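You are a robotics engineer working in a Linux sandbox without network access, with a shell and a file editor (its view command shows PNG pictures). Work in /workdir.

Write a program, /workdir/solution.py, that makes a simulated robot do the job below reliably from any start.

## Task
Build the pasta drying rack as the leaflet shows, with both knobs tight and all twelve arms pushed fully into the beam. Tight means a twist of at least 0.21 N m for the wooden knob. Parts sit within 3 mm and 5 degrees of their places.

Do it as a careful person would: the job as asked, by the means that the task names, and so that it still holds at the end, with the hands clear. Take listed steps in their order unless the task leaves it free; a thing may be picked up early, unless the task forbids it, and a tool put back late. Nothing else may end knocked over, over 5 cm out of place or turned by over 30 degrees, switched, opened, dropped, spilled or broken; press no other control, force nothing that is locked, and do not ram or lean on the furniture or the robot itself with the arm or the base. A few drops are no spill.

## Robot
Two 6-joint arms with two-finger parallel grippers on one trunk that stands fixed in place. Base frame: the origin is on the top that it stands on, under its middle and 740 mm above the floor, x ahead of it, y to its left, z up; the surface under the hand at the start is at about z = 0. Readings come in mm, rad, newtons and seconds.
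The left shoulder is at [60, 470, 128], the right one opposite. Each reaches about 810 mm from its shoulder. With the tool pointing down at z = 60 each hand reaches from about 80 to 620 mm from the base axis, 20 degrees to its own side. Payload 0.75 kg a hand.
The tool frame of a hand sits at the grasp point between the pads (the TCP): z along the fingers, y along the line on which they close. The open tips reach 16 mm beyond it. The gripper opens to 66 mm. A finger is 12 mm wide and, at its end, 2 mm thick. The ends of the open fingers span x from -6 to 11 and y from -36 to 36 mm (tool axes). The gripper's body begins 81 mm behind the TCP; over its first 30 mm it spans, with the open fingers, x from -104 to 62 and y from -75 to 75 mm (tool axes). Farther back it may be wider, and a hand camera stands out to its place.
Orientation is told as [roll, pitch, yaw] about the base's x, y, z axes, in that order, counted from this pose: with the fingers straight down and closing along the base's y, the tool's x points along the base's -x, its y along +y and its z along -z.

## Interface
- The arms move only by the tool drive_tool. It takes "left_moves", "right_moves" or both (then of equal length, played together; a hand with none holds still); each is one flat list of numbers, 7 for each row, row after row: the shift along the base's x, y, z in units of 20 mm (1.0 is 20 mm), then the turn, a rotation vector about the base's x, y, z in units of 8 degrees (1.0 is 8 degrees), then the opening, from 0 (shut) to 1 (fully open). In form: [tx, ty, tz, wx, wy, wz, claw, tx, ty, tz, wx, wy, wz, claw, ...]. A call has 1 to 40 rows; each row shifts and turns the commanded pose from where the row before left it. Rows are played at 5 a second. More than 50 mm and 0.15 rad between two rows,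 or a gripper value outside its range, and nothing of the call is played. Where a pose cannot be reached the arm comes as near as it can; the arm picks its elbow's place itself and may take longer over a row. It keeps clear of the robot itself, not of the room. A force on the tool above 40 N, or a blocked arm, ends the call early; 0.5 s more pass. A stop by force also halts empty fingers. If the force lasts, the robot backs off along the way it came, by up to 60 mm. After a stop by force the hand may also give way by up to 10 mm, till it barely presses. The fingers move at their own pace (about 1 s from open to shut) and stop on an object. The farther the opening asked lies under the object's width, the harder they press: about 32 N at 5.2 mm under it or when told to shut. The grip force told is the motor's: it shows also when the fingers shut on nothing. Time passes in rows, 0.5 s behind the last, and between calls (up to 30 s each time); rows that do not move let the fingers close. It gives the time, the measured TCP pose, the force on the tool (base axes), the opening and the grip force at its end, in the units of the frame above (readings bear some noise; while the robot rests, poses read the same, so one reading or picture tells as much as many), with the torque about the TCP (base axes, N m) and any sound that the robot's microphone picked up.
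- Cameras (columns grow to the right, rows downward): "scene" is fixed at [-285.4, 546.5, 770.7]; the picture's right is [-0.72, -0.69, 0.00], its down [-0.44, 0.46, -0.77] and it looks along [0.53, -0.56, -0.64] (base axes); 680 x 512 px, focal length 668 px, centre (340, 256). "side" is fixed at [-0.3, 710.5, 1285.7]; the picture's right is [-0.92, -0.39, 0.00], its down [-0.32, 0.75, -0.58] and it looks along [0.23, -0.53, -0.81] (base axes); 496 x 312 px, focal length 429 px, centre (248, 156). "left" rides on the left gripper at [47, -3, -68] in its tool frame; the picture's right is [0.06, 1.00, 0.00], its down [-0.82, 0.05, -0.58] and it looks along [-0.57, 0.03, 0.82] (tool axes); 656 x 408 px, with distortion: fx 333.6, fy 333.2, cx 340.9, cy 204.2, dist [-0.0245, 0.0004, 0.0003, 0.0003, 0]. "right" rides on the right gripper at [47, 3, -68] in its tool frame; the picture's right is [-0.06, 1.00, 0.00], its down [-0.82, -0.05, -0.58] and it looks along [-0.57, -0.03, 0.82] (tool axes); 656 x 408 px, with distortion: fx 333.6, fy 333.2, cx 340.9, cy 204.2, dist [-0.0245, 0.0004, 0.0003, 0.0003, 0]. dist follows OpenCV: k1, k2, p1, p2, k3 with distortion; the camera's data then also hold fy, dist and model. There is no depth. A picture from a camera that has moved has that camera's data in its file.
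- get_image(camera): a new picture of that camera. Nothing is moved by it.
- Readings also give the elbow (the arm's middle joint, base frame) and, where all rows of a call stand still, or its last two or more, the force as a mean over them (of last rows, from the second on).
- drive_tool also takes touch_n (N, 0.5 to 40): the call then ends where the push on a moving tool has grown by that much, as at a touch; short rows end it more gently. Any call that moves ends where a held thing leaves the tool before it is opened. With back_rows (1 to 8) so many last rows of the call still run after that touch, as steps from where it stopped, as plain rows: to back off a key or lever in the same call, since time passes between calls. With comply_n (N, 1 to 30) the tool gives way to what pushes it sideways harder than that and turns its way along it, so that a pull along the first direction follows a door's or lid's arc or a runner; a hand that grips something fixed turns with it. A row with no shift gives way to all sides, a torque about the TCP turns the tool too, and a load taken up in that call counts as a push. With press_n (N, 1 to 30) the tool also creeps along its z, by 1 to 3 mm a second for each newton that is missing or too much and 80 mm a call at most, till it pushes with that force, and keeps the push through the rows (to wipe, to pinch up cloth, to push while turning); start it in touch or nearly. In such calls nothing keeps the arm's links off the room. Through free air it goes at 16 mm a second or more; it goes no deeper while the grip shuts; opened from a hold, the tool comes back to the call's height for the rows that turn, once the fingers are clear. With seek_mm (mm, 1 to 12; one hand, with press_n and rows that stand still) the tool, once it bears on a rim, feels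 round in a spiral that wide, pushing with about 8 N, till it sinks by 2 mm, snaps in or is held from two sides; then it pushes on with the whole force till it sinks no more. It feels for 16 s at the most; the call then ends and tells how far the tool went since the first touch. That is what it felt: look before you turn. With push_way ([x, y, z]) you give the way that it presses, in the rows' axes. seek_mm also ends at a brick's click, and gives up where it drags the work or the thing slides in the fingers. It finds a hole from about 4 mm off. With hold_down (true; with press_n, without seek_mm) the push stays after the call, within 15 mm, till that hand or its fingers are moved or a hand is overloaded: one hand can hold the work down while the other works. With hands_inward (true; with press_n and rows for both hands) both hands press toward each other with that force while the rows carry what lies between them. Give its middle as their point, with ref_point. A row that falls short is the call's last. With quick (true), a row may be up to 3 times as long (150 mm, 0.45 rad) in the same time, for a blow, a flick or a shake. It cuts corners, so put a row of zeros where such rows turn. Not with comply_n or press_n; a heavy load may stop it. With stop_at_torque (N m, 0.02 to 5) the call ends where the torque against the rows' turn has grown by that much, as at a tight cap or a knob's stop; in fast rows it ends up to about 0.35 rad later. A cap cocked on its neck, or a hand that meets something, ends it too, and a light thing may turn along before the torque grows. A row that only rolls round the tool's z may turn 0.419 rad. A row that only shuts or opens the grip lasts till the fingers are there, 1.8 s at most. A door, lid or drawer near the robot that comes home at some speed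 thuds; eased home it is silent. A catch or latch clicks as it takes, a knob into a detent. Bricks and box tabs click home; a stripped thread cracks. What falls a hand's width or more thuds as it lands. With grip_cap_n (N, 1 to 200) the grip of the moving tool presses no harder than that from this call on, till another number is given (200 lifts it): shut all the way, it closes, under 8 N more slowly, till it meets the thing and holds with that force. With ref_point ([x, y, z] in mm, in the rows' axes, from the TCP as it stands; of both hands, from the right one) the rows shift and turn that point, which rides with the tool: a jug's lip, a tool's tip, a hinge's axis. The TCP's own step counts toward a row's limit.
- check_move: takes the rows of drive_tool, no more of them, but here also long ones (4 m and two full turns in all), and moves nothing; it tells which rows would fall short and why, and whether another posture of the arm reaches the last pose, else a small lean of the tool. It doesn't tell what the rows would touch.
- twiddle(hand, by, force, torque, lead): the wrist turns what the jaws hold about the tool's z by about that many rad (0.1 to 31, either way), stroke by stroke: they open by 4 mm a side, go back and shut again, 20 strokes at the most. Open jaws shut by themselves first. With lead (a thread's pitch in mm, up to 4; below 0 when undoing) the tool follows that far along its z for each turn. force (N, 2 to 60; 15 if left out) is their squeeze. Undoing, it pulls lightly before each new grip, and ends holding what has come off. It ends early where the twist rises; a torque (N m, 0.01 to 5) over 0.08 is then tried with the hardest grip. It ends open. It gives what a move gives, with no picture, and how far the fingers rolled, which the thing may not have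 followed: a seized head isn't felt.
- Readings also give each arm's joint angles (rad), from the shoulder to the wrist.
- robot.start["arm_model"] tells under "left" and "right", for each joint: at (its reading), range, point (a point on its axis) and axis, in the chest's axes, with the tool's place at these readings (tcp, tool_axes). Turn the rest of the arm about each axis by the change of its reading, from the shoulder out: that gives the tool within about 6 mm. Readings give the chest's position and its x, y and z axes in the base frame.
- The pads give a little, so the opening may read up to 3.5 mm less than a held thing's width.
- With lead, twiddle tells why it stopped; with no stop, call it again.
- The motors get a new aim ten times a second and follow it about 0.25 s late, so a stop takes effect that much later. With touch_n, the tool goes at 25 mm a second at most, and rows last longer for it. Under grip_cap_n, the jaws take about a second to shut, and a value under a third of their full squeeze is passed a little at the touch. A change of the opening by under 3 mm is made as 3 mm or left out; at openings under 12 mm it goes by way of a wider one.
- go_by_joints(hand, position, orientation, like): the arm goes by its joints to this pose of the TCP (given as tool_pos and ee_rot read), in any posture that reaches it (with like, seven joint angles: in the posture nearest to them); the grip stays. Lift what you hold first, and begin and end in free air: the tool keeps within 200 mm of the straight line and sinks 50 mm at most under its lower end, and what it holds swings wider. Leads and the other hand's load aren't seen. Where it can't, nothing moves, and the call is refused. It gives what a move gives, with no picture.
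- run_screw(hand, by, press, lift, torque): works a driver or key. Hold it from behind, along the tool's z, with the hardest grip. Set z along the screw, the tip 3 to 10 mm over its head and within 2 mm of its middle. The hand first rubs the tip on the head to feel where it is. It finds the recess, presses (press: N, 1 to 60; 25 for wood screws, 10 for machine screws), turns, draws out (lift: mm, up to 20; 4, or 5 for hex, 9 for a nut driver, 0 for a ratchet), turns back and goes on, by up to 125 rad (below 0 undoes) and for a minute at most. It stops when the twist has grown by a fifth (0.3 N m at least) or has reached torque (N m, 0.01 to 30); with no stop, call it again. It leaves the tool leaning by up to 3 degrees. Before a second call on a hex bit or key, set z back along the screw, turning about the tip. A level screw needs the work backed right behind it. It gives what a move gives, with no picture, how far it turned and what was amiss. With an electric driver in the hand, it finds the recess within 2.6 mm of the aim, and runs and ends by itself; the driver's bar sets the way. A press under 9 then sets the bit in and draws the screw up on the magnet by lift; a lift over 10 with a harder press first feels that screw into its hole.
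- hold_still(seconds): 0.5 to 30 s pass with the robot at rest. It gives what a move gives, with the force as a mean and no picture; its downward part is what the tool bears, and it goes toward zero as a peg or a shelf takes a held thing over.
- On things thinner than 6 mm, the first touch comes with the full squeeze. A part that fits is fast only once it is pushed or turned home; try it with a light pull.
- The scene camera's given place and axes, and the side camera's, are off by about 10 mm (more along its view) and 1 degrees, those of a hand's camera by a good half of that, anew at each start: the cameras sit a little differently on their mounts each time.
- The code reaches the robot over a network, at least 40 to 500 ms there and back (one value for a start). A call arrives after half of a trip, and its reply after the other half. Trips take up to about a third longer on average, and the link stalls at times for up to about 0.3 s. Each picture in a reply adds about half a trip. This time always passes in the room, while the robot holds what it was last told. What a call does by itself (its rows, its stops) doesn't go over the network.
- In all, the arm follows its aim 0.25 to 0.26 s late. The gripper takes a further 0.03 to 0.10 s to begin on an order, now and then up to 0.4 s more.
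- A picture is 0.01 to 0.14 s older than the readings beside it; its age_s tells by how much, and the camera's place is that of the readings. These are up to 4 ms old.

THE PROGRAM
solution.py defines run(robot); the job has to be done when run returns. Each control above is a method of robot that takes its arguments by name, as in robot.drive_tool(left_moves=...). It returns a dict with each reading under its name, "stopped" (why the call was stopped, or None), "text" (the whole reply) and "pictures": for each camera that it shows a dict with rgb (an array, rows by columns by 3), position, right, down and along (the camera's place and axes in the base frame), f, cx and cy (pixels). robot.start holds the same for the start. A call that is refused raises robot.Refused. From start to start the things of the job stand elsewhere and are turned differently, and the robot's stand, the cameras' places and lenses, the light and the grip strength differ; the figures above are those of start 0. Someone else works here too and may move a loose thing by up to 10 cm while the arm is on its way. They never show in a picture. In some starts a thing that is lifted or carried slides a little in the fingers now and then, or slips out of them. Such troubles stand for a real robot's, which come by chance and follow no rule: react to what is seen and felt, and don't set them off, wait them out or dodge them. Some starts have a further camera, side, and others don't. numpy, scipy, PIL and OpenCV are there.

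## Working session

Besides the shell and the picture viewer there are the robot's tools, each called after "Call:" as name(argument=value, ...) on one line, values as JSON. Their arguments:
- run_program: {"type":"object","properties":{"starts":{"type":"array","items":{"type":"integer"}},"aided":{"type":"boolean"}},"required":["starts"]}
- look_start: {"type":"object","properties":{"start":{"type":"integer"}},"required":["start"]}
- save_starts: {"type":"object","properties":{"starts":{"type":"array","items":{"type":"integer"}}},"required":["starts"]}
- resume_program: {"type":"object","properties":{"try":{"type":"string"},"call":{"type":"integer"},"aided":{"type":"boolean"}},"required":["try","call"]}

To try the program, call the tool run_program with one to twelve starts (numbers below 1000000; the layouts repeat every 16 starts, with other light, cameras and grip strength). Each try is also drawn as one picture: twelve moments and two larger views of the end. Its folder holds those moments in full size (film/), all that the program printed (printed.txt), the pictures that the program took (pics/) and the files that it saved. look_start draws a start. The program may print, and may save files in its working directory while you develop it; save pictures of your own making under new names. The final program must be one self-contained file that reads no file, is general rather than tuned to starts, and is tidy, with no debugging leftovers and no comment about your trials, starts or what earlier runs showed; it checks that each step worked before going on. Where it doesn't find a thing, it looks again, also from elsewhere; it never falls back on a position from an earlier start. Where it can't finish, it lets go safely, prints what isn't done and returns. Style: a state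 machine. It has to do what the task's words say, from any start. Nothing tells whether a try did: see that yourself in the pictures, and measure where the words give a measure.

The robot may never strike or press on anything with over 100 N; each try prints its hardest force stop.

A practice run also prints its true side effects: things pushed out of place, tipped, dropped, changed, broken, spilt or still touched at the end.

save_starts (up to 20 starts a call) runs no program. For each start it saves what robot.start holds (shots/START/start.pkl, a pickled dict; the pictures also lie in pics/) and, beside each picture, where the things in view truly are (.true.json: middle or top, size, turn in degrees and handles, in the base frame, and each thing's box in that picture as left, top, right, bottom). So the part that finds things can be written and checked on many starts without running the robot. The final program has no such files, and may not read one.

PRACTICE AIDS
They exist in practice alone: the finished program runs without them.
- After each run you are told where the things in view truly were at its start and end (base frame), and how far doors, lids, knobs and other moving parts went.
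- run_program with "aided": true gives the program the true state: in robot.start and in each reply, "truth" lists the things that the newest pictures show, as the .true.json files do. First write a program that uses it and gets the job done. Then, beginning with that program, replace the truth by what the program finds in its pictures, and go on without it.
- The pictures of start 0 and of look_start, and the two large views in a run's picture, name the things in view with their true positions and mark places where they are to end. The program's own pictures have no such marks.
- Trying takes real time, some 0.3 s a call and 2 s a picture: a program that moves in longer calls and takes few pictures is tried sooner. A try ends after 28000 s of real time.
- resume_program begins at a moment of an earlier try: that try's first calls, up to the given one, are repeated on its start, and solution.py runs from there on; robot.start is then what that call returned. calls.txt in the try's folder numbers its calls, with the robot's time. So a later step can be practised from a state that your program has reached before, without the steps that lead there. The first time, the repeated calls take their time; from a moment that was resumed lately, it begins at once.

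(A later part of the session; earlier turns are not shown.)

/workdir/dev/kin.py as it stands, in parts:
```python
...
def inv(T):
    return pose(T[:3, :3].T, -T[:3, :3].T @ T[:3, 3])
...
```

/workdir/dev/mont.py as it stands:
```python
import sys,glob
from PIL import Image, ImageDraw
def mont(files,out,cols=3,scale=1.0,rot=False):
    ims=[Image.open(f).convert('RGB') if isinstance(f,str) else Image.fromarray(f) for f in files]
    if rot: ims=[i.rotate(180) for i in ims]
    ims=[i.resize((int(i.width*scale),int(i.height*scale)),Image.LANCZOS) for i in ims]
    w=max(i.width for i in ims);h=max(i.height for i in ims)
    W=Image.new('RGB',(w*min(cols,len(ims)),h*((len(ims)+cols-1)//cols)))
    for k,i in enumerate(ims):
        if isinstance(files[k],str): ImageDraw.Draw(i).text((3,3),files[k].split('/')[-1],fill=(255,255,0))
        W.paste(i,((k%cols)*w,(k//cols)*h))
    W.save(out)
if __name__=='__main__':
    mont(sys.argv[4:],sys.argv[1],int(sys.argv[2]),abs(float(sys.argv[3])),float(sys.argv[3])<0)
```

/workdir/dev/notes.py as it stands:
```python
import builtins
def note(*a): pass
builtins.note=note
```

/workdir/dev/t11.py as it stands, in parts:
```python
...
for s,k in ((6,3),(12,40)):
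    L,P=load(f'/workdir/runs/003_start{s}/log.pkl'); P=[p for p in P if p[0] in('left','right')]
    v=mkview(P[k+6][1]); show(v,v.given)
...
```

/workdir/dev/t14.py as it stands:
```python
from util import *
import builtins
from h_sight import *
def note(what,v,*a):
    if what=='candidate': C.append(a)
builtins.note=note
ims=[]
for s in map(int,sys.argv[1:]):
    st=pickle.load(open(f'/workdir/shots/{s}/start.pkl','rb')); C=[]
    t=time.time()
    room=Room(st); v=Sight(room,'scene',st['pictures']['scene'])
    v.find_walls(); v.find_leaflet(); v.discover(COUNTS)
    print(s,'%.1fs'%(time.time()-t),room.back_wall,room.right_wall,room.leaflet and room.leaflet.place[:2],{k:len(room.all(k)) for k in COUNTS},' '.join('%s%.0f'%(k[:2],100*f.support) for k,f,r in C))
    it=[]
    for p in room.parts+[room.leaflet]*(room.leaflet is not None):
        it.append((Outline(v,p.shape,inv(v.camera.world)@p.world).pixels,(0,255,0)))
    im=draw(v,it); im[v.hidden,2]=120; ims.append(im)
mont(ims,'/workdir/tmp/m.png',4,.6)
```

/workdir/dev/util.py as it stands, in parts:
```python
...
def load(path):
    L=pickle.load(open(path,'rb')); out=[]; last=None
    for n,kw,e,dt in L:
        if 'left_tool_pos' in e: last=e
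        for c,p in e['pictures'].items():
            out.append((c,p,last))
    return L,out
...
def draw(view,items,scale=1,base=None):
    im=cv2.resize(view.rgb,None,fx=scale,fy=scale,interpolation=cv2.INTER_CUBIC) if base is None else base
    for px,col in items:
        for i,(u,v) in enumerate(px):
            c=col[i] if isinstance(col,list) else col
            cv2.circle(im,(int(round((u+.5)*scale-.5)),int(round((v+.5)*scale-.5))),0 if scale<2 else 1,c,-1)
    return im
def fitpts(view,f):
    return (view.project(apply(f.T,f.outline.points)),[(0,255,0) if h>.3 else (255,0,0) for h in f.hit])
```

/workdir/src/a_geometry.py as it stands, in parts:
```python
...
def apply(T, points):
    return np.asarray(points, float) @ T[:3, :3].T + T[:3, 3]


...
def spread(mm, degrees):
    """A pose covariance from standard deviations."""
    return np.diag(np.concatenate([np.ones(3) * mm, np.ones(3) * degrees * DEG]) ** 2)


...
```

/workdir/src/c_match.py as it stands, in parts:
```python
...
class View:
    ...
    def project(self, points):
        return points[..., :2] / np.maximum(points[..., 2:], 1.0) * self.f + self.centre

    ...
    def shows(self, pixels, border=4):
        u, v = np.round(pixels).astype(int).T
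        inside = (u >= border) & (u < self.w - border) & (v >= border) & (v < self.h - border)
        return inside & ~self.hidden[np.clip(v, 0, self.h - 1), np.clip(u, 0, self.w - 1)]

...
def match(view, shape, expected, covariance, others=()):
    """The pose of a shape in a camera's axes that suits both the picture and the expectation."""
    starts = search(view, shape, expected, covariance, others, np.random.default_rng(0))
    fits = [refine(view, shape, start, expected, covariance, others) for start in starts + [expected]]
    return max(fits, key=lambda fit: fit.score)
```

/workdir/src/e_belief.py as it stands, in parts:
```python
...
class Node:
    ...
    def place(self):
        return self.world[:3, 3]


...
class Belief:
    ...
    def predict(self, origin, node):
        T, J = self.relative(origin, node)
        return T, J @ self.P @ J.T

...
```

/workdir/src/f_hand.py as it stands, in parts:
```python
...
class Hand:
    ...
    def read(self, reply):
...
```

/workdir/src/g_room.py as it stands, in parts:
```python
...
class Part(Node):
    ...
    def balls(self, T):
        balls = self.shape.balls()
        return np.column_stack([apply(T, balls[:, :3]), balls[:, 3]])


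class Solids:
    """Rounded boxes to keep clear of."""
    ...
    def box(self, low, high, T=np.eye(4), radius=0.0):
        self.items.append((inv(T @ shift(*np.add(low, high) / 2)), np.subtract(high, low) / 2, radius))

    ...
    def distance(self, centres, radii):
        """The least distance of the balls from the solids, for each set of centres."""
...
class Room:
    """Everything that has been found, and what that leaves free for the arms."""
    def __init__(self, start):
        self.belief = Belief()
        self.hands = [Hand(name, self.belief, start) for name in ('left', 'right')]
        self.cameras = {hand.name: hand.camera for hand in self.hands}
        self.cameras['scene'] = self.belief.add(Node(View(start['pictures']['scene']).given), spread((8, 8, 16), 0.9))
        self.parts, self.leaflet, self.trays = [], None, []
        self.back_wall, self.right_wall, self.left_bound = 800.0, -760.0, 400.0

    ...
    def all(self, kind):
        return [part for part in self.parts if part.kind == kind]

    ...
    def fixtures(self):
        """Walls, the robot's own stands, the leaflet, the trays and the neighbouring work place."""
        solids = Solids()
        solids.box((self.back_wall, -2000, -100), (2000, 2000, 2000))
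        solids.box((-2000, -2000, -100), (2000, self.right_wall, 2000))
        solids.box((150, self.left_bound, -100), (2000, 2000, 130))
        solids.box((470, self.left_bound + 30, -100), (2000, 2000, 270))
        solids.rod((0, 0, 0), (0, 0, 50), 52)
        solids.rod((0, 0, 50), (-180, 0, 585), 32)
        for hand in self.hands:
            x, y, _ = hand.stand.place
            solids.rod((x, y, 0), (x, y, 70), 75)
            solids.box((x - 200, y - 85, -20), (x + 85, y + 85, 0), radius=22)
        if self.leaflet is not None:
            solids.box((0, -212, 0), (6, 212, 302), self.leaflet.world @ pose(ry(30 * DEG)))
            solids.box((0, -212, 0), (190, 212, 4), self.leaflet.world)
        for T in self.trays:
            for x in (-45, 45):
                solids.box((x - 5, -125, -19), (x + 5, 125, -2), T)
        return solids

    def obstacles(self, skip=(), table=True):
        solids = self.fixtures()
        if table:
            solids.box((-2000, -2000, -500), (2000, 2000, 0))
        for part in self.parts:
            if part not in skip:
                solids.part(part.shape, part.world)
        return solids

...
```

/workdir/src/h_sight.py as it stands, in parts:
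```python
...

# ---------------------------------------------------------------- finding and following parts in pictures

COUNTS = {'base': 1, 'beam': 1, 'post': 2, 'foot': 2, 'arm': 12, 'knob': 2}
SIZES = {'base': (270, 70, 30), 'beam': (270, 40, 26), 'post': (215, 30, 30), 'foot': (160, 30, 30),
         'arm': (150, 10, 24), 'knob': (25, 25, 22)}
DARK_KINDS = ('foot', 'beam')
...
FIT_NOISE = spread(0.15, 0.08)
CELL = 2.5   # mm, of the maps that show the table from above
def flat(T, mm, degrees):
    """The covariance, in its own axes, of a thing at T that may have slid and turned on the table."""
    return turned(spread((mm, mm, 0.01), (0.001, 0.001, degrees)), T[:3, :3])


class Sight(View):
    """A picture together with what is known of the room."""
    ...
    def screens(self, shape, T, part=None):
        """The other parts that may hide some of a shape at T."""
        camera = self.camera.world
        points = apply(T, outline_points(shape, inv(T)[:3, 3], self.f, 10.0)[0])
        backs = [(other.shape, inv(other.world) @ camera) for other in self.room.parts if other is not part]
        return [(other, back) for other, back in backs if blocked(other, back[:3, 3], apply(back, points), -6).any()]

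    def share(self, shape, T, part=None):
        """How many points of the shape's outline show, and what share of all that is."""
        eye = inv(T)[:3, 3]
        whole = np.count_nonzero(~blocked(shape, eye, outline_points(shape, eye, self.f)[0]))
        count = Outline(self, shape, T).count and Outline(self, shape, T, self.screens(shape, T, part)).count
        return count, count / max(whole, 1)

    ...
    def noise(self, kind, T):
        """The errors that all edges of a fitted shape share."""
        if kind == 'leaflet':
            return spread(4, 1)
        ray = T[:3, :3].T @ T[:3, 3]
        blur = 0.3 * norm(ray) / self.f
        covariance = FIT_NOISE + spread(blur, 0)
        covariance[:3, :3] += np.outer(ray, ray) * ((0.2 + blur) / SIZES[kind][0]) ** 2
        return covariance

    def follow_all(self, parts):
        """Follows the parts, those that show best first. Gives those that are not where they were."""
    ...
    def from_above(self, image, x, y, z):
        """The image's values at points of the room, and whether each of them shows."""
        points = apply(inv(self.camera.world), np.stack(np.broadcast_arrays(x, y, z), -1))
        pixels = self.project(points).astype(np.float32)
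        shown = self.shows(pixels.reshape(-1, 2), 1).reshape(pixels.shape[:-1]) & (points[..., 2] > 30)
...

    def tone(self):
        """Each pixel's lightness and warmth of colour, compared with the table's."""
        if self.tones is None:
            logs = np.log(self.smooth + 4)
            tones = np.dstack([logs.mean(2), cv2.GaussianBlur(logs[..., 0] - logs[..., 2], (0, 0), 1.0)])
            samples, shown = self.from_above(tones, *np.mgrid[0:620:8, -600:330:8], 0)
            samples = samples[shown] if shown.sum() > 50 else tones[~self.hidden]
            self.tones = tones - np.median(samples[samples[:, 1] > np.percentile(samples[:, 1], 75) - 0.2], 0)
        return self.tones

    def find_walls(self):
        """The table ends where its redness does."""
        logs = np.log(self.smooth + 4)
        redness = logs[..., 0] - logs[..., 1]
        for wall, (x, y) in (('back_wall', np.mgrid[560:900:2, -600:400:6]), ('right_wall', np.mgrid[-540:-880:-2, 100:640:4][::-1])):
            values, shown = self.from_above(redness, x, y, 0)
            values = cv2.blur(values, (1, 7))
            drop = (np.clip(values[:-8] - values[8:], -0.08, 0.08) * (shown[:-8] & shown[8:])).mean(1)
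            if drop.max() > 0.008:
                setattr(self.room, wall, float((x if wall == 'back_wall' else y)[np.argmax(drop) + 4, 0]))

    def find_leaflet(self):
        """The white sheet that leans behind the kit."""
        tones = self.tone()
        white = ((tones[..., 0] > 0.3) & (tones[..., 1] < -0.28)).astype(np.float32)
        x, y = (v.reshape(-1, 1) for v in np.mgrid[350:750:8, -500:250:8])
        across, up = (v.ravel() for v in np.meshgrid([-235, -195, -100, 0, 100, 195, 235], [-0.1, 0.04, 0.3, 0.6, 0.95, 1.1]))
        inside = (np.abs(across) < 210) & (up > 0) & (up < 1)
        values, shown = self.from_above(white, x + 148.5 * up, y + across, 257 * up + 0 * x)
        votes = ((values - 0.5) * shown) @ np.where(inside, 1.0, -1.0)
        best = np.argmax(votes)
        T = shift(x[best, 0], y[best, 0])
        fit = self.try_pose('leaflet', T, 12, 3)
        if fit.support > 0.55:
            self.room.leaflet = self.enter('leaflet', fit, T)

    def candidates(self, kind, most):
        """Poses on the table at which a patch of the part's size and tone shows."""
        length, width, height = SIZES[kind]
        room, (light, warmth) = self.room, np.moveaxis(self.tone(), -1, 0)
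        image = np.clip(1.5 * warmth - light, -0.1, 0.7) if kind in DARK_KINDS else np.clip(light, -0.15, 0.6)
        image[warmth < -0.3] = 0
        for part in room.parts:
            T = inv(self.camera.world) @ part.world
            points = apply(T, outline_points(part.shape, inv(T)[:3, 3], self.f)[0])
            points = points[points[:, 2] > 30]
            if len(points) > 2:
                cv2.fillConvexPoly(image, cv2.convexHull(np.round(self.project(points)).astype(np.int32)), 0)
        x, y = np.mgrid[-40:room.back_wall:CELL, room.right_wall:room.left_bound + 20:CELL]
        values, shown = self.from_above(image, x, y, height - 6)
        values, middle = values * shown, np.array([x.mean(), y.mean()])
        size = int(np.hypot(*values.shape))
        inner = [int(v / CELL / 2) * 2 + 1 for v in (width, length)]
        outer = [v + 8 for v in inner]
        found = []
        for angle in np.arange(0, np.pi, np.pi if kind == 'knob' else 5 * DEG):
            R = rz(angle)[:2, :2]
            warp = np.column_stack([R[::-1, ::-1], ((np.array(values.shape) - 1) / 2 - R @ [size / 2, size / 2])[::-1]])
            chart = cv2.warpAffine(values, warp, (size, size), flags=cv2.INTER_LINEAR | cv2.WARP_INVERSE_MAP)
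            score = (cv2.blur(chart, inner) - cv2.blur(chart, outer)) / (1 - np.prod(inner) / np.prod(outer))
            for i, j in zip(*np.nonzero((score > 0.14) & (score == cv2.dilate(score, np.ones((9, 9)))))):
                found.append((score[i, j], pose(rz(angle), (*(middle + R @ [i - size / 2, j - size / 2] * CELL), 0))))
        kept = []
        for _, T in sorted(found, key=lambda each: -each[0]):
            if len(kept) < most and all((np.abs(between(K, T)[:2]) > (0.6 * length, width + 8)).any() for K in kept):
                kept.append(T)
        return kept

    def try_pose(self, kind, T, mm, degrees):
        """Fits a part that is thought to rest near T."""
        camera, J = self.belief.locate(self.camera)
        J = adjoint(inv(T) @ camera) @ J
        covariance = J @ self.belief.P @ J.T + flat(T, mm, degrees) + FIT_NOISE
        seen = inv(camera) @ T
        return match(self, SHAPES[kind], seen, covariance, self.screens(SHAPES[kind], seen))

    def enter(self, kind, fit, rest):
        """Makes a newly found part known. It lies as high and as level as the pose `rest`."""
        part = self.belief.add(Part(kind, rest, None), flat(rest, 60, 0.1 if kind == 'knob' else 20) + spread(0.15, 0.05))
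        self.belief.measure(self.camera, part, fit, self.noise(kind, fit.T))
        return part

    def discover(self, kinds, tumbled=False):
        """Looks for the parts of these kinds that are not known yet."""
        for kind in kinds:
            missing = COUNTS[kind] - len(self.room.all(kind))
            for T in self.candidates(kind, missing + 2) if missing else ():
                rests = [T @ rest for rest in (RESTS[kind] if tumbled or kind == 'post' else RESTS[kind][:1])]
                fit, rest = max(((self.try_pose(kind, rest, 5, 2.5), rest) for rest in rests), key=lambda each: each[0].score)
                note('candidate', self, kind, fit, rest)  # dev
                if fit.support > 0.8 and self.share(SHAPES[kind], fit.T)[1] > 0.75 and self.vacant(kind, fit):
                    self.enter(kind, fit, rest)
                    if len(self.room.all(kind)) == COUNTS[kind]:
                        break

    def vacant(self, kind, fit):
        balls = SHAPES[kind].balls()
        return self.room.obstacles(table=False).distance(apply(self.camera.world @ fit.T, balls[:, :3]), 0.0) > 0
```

View /workdir/tmp/m.png

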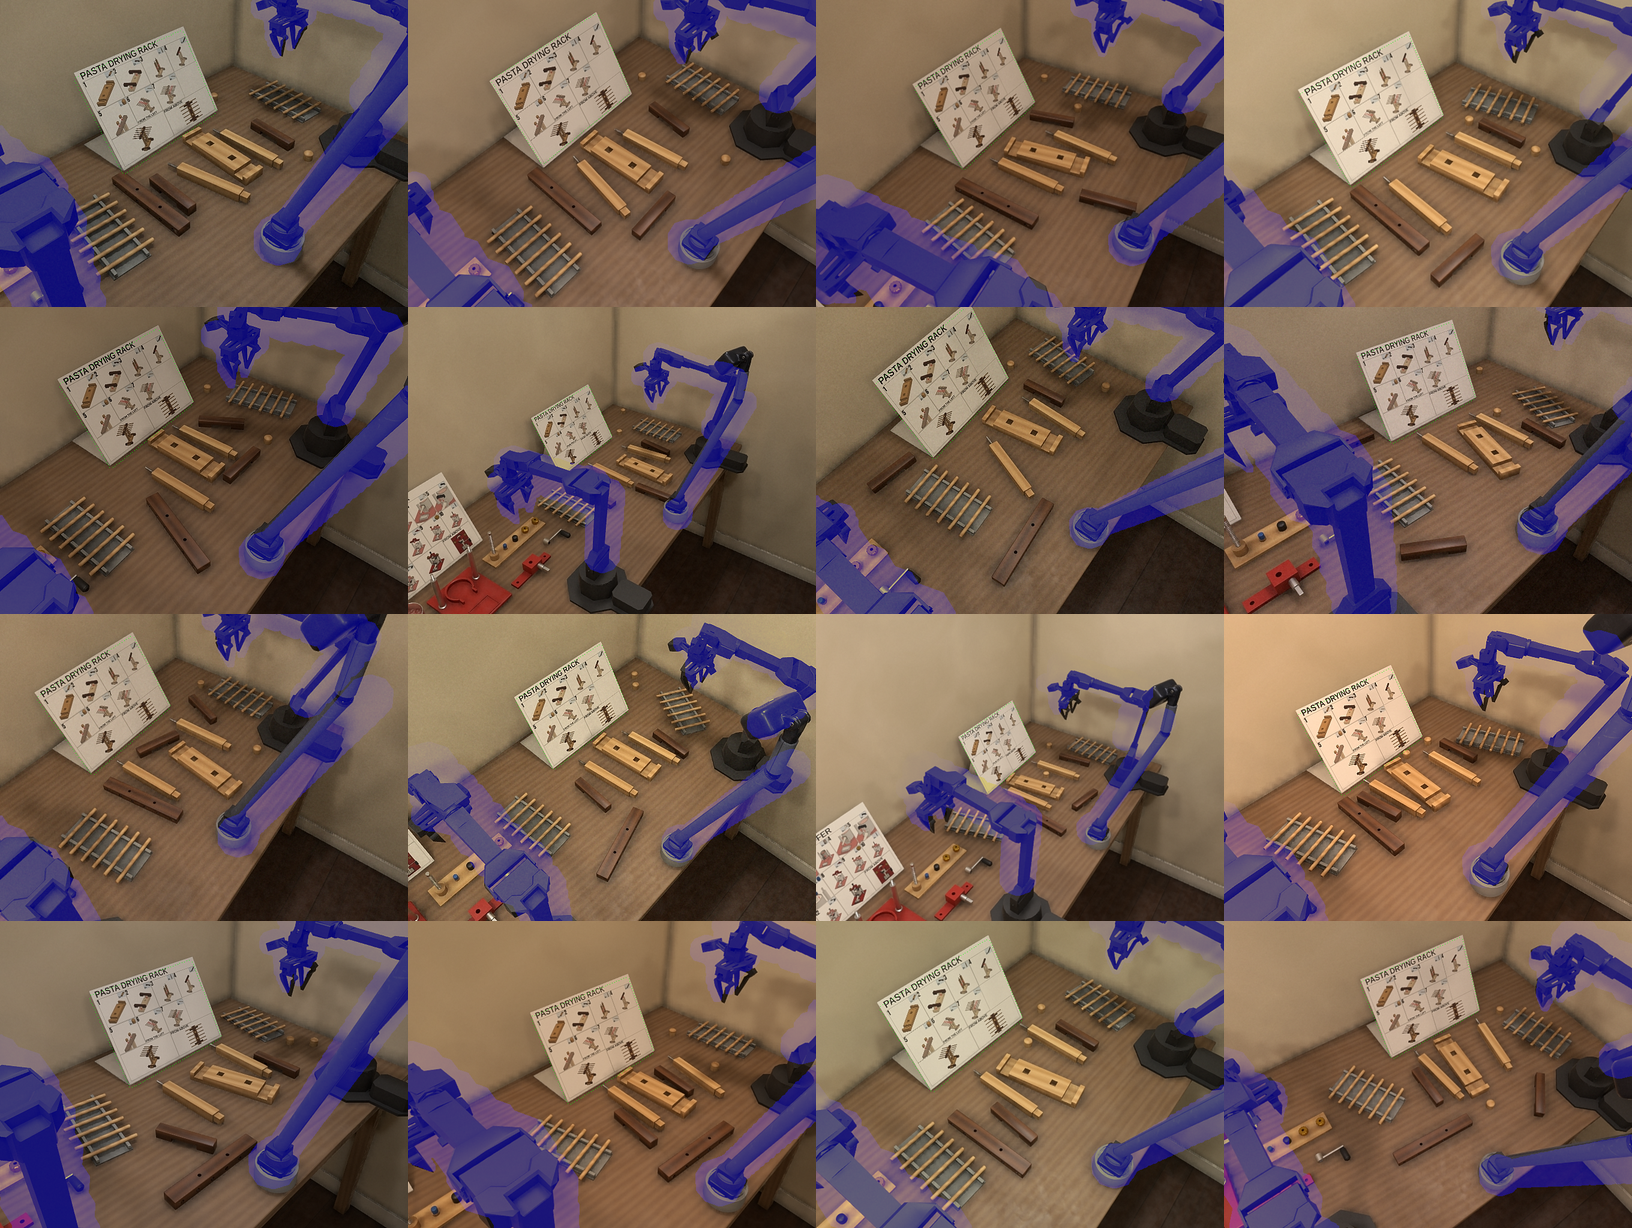

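```bash
cd /workdir; python3 - <<'E'
p='src/h_sight.py'; s=open(p).read()
a=s.index("    def try_pose"); b=s.index("    def enter")
s=s[:a]+'''    def try_pose(self, kind, T, mm, degrees):
        """Fits a part that shows near where it would if it rested at T."""
        camera, doubt = self.belief.predict(None, self.camera)
        seen = inv(camera) @ T
        tilt = np.sqrt(np.trace(doubt[3:, 3:]) / 3)
        ray = seen[:3, :3].T @ seen[:3, 3]
        covariance = flat(T, mm, degrees) + spread(0.2, tilt / DEG)
        covariance[:3, :3] += np.outer(ray, ray) * tilt ** 2
        return match(self, SHAPES[kind], seen, covariance, self.screens(SHAPES[kind], seen))

'''+s[b:]
s=s.replace("                    self.enter(kind, fit, rest)\n","                    self.room.parts.append(self.enter(kind, fit, rest))\n")
s=s.replace("""        for wall, (x, y) in (('back_wall', np.mgrid[560:900:2, -600:400:6]), ('right_wall', np.mgrid[-540:-880:-2, 100:640:4][::-1])):""",
"""        behind = 620 if self.room.leaflet is None else self.room.leaflet.place[0] + 100
        for wall, (x, y) in (('back_wall', np.mgrid[behind:950:2, -600:400:6]),
                             ('right_wall', np.mgrid[-540:-880:-2, 100:640:4][::-1])):""")
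s=s.replace("""        if kind == 'leaflet':
            return spread(4, 1)
        ray = T[:3, :3].T @ T[:3, 3]
        blur = 0.3 * norm(ray) / self.f
        covariance = FIT_NOISE + spread(blur, 0)
        covariance[:3, :3] += np.outer(ray, ray) * ((0.2 + blur) / SIZES[kind][0]) ** 2
""","""        ray = T[:3, :3].T @ T[:3, 3]
        blur = 0.3 * norm(ray) / self.f
        covariance, scale = FIT_NOISE + spread(blur, 0), (0.2 + blur) / SIZES.get(kind, [40])[0]
        if kind == 'leaflet':
            covariance = spread(3, 2)
        covariance[:3, :3] += np.outer(ray, ray) * scale ** 2
""")
open(p,'w').write(s)
p='dev/t14.py'; s=open(p).read()
s=s.replace("v.find_walls(); v.find_leaflet();","v.find_leaflet(); v.find_walls();").replace("{k:len(room.all(k)) for k in COUNTS}","[len(room.all(k)) for k in COUNTS]").replace("for k,f,r in C))","for k,f,r in C if k in('beam','foot','knob')))")
s=s.replace("im=draw(v,it); im[v.hidden,2]=120; ims.append(im)","""px=np.concatenate([i[0] for i in it[:-1]]); c=((px.min(0)+px.max(0))/2).astype(int)
    it=[fitpts(v,f) for k,f,r in C if k=='beam' and f.count]+it
    im=draw(v,it); im=np.pad(im,((200,200),(250,250),(0,0)))[c[1]+30:c[1]+370,c[0]+30:c[0]+470]; ims.append(im)""").replace("4,.6)","4,.9)")
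open(p,'w').write(s)
E
cd dev; python3 t14.py `seq 0 11`
```

```text
0 1.7s 676.1203771795733 -626.0 [ 491.74 -117.2 ] [1, 1, 2, 2, 6, 2] be72 be55 be94 fo97 fo99 kn98 kn95
1 1.7s 661.708985387392 -616.0 [ 496.09 -118.64] [1, 1, 2, 1, 11, 2] be65 be89 fo56 fo98 fo52 fo54 kn98 kn97
2 2.1s 730.2440068867514 -690.0 [ 535.22 -199.21] [1, 1, 2, 1, 5, 2] be60 be57 be88 fo72 fo97 fo59 fo54 kn96 kn98
3 2.2s 664.9935165285738 -612.0 [ 484.08 -109.48] [1, 1, 2, 1, 10, 2] be65 be88 fo99 fo70 fo74 fo48 kn93 kn85
4 2.1s 738.0434549670211 -692.0 [ 549.83 -191.74] [1, 1, 2, 2, 10, 2] be76 be70 be90 fo87 fo88 fo82 kn100 kn94
5 1.9s 767.2618753863893 -690.0 [ 541.79 -151.44] [1, 0, 1, 2, 10, 2] be65 be76 be74 fo99 fo96 kn93 kn97
6 1.8s 747.1795654809628 -626.0 [ 525.35 -104.85] [1, 0, 2, 1, 9, 2] be56 be77 be49 fo75 fo84 fo74 fo85 kn97 kn93
7 1.7s 755.1402553004725 -662.0 [ 554.73 -164.45] [1, 0, 2, 2, 6, 2] be63 be61 be77 fo100 fo94 fo100 kn100 kn100
8 1.7s 716.8616889235318 -632.0 [ 508.29 -126.71] [1, 1, 2, 2, 9, 2] be92 fo98 fo77 fo84 kn100 kn93
9 1.8s 732.5952303916777 -628.0 [ 559.67 -155.9 ] [1, 0, 2, 2, 5, 2] be73 be71 be71 fo93 fo99 fo95 kn90 kn93
10 1.5s 678.2457299732332 -650.0 [ 493.36 -207.88] [1, 0, 1, 2, 2, 2] be71 be60 be50 fo89 fo96 fo80 fo80 kn99 kn87
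11 1.6s 701.3662789966072 -636.0 [ 537.01 -181.41] [1, 0, 2, 2, 9, 2] be67 be63 be66 fo99 fo79 fo78 fo98 kn97 kn98
```

View /workdir/tmp/m.png

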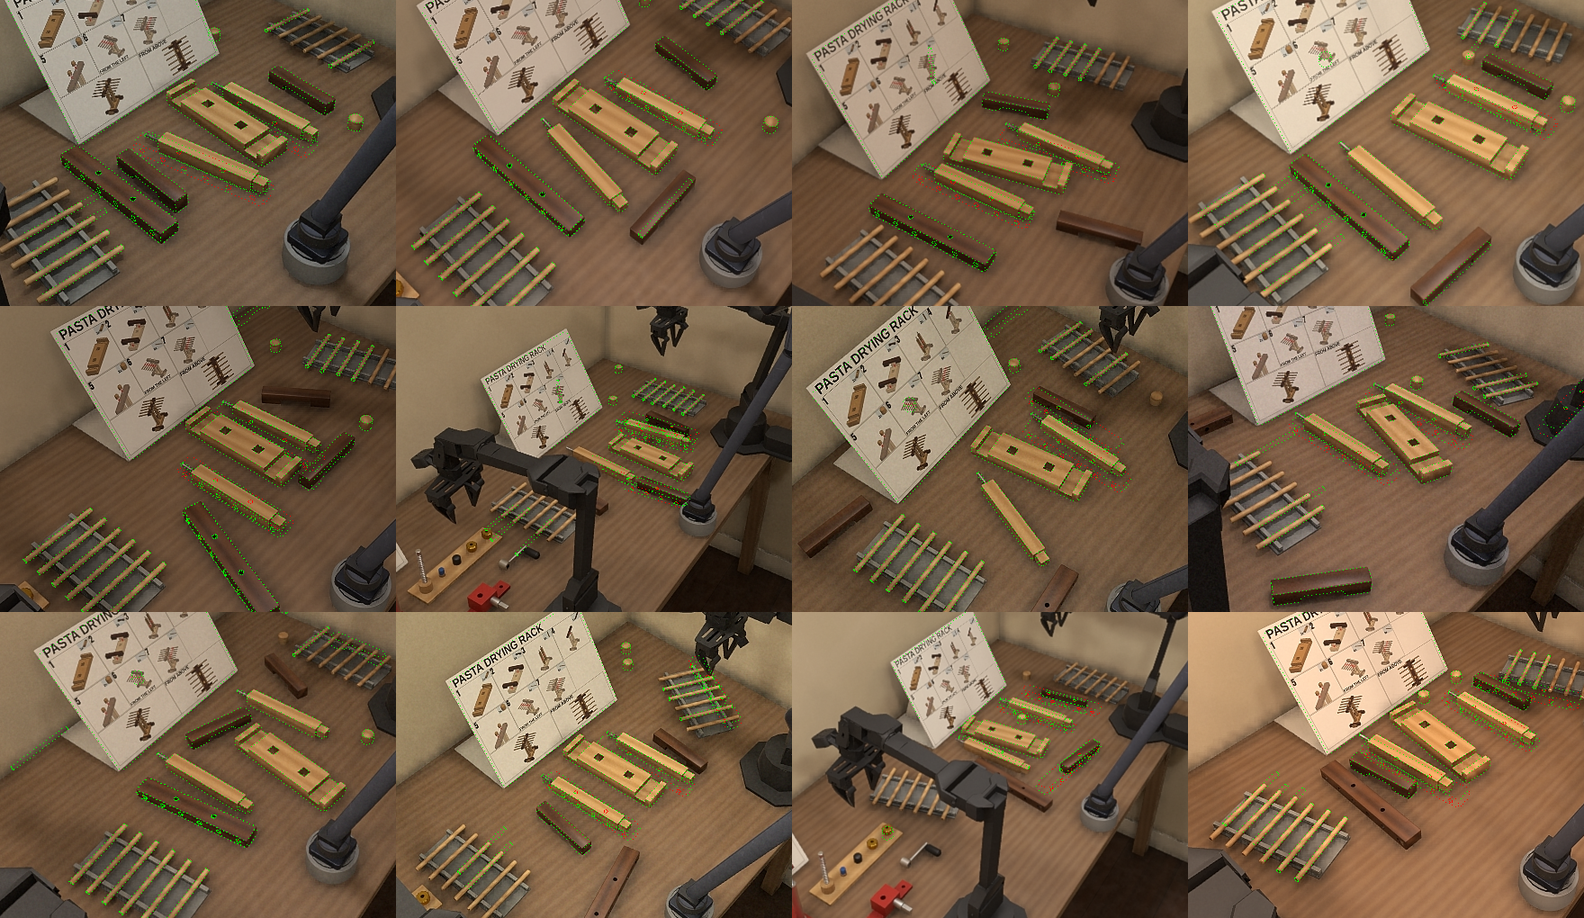

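```bash
cd /workdir/dev; cat > t15.py <<'E'
from util import *
import notes
from h_sight import *
ims=[]
def show(v):
    c=cv2.GaussianBlur(v.smooth,(0,0),1.2)
    t=v.tone(); m=(np.abs(t)<.06).all(2)
    c0=np.median(c[m],0)
    # linear chroma residuals
    n=c/c0; s=n.mean(2)+.15
    yel=(n[...,1]-.62*n[...,0]-.38*n[...,2])/s
    warm=(n[...,0]-n[...,2])/s
    g=lambda a:np.repeat(np.clip(a,0,255).astype(np.uint8)[...,None],3,2)
    ims.extend([v.rgb,g(128+yel*1500),g(128+warm*300)])
for s in (6,9):
    st=pickle.load(open(f'/workdir/shots/{s}/start.pkl','rb')); room=Room(st)
    show(Sight(room,'scene',st['pictures']['scene']))
for s,k in ((6,9),(12,46),(12,8),(3,8)):
    L,P=load(f'/workdir/runs/003_start{s}/log.pkl'); P=[p for p in P if p[0] in('left','right')]
    st=pickle.load(open(f'/workdir/shots/{s}/start.pkl','rb')); room=Room(st)
    c,p,e=P[k]
    for h in room.hands: h.read(e)
    show(Sight(room,c,dict(p,rgb=cv2.imdecode(p['rgb'],1))))
mont(ims,'/workdir/tmp/m.png',6,.4)
E
python3 t15.py
```

```text
(no output)
```

View /workdir/tmp/m.png

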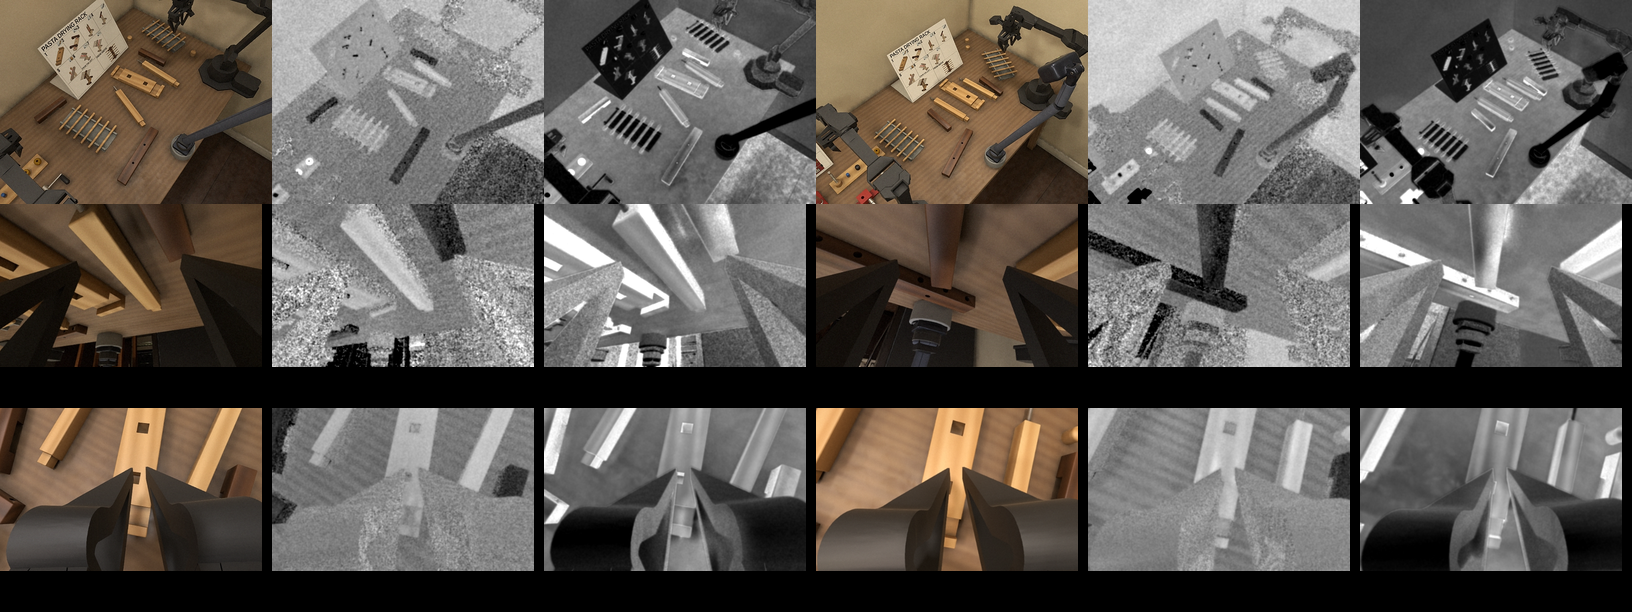

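```bash
cd /workdir; python3 - <<'E'
p='src/h_sight.py'; s=open(p).read()
a=s.index("    def tone(self)"); b=s.index("    def find_leaflet")
s=s[:a]+'''    def tone(self):
        """Each pixel's lightness, warmth and yellowness, compared with the table's."""
        if self.tones is None:
            colours = cv2.GaussianBlur(self.smooth, (0, 0), 0.8) + 1
            samples, shown = self.from_above(colours, *np.mgrid[0:620:6, -600:330:6], 0)
            samples = samples[shown] if shown.sum() > 50 else colours[~self.hidden]
            redness = samples[:, 0] / samples[:, 1]
            relative = colours / np.median(samples[redness > 0.88 * np.percentile(redness, 70)], 0)
            light = relative.mean(2)
            self.tones = np.log(light), relative @ [1, 0, -1] / (light + 0.15), relative @ [-0.62, 1, -0.38] / (light + 0.15)
        return self.tones

    def likeness(self, kind):
        """How much each pixel looks like the wood of this kind of part, from 0 to 1."""
        light, warmth, yellow = self.tone()
        if kind in DARK_KINDS:
            image = np.clip(-yellow / 0.045, -0.3, 1.2)
        else:
            image = (np.clip(yellow / 0.025, -0.5, 1.2) + np.clip(light / 0.45, -0.2, 1)) / 2
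        return np.where((warmth > -0.3) & (np.abs(yellow) < 0.2), image, 0).astype(np.float32)

    def filled(self, kind, T):
        """The share of a part at T that has the colour it should."""
        pixels = self.project(apply(T, SHAPES[kind].balls()[:, :3]))
        u, v = np.round(pixels[self.shows(pixels)]).astype(int).T
        return float((cv2.blur(self.likeness(kind), (3, 3))[v, u] > 0.25).mean()) if len(u) else 0.0

    def find_walls(self):
        """The table ends where its redness does."""
        redness = np.log((self.smooth[..., 0] + 4) / (self.smooth[..., 1] + 4))
        behind = 620 if self.room.leaflet is None else self.room.leaflet.place[0] + 100
        for wall, (x, y) in (('back_wall', np.mgrid[behind:950:2, -600:400:6]),
                             ('right_wall', np.mgrid[-540:-880:-2, 100:640:4][::-1])):
            values, shown = self.from_above(redness, x, y, 0)
            values = cv2.blur(values, (1, 7))
            drop = (np.clip(values[:-8] - values[8:], -0.15, 0.15) * (shown[:-8] & shown[8:])).mean(1)
            if drop.max() > 0.008:
                setattr(self.room, wall, float((x if wall == 'back_wall' else y)[np.argmax(drop) + 4, 0]))

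'''+s[b:]
s=s.replace("""        tones = self.tone()
        white = ((tones[..., 0] > 0.3) & (tones[..., 1] < -0.28)).astype(np.float32)""","""        light, warmth, _ = self.tone()
        white = ((light > 0.3) & (warmth < -0.28)).astype(np.float32)""")
s=s.replace("""        room, (light, warmth) = self.room, np.moveaxis(self.tone(), -1, 0)
        image = np.clip(1.5 * warmth - light, -0.1, 0.7) if kind in DARK_KINDS else np.clip(light, -0.15, 0.6)
        image[warmth < -0.3] = 0
        for part in room.parts:""","""        room, image = self.room, self.likeness(kind)
        for part in room.parts + [room.leaflet] * (room.leaflet is not None):""")
s=s.replace("(score > 0.14)","(score > 0.25)").replace("np.mgrid[-40:room.back_wall:CELL, room.right_wall:room.left_bound + 20:CELL]","np.mgrid[-30:room.back_wall:CELL, room.right_wall - 10:room.left_bound + 50:CELL]")
s=s.replace("""                if fit.support > 0.8 and self.share(SHAPES[kind], fit.T)[1] > 0.75 and self.vacant(kind, fit):""","""                if self.convincing(kind, fit):""")
a=s.index("    def vacant")
s=s[:a]+'''    def convincing(self, kind, fit):
        """Whether a fit has the edges and the colour of a part, in full view and where nothing else is."""
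        centres = apply(self.camera.world @ fit.T, SHAPES[kind].balls()[:, :3])
        return (fit.support > 0.75 and self.filled(kind, fit.T) > 0.75 and self.share(SHAPES[kind], fit.T)[1] > 0.75
                and self.room.obstacles(table=False, fixtures=False).distance(centres, 0.0) > 0)
'''
open(p,'w').write(s)
p='src/g_room.py'; s=open(p).read()
s=s.replace("""    def obstacles(self, skip=(), table=True):
        solids = self.fixtures()""","""    def obstacles(self, skip=(), table=True, fixtures=True):
        solids = self.fixtures() if fixtures else Solids()""")
s=s.replace("800.0, -760.0, 400.0","800.0, -760.0, 345.0")
s=s.replace("""        solids.box((150, self.left_bound, -100), (2000, 2000, 130))
        solids.box((470, self.left_bound + 30, -100), (2000, 2000, 270))""","""        for x, y, z in ((200, self.left_bound, 40), (200, 500, 150), (470, 440, 270)):
            solids.box((x, y, -100), (2000, 2000, z))""")
open(p,'w').write(s)
p='dev/t14.py'; s=open(p).read()
s=s.replace("    it=[fitpts(v,f) for k,f,r in C if k=='beam' and f.count]+it\n","").replace("room.back_wall,room.right_wall,room.leaflet and room.leaflet.place[:2]","int(room.back_wall-room.leaflet.place[0]),room.right_wall").replace("'%s%.0f'%(k[:2],100*f.support)","'%s%.0f/%.0f'%(k[:2],100*f.support,10*v.filled(k,f.T))")
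open(p,'w').write(s)
E
cd dev; python3 t14.py `seq 4 15`
```

```text
4 2.3s 194 -694.0 [1, 1, 2, 2, 11, 2] be90/10 fo99/10 fo99/10 kn100/10 kn99/10
5 2.4s 229 -692.0 [1, 0, 1, 2, 8, 2] be63/6 be75/9 fo97/10 fo99/10 kn95/10 kn83/10
6 1.8s 217 -626.0 [1, 1, 2, 2, 12, 2] be100/10 fo100/10 fo99/10 kn98/10 kn79/10
7 2.1s 122 -662.0 [1, 0, 2, 2, 8, 2] be61/7 be62/7 fo100/10 fo100/10 kn100/10 kn95/0 kn80/10
8 2.1s 199 -630.0 [1, 1, 2, 2, 10, 2] be92/10 fo99/10 fo98/10 kn100/10 kn73/10 kn78/10
9 1.8s 174 -628.0 [1, 1, 2, 2, 11, 2] be100/10 fo99/10 fo97/10 kn90/10 kn79/10 kn95/10
10 1.9s 318 -646.0 [1, 0, 1, 2, 6, 1] be61/8 be57/6 be66/8 fo95/10 fo81/10 kn99/10 kn12/10 kn35/10 kn73/10
11 2.1s 170 -638.0 [1, 1, 2, 2, 11, 2] be90/10 fo99/10 fo98/10 kn96/10 kn97/10
12 2.0s 204 -652.0 [1, 1, 2, 2, 8, 2] be98/10 fo99/10 fo97/10 kn80/10 kn75/0 kn75/10
13 2.2s 208 -654.0 [1, 1, 2, 2, 9, 2] be92/10 fo98/10 fo97/10 kn99/10 kn72/10 kn83/0 kn93/10
14 1.8s 215 -618.0 [1, 1, 2, 2, 9, 2] be89/10 fo99/10 fo97/10 kn100/10 kn98/10
15 1.8s 205 -670.0 [1, 1, 2, 2, 12, 2] be92/10 fo97/10 fo98/10 kn100/10 kn89/10
```

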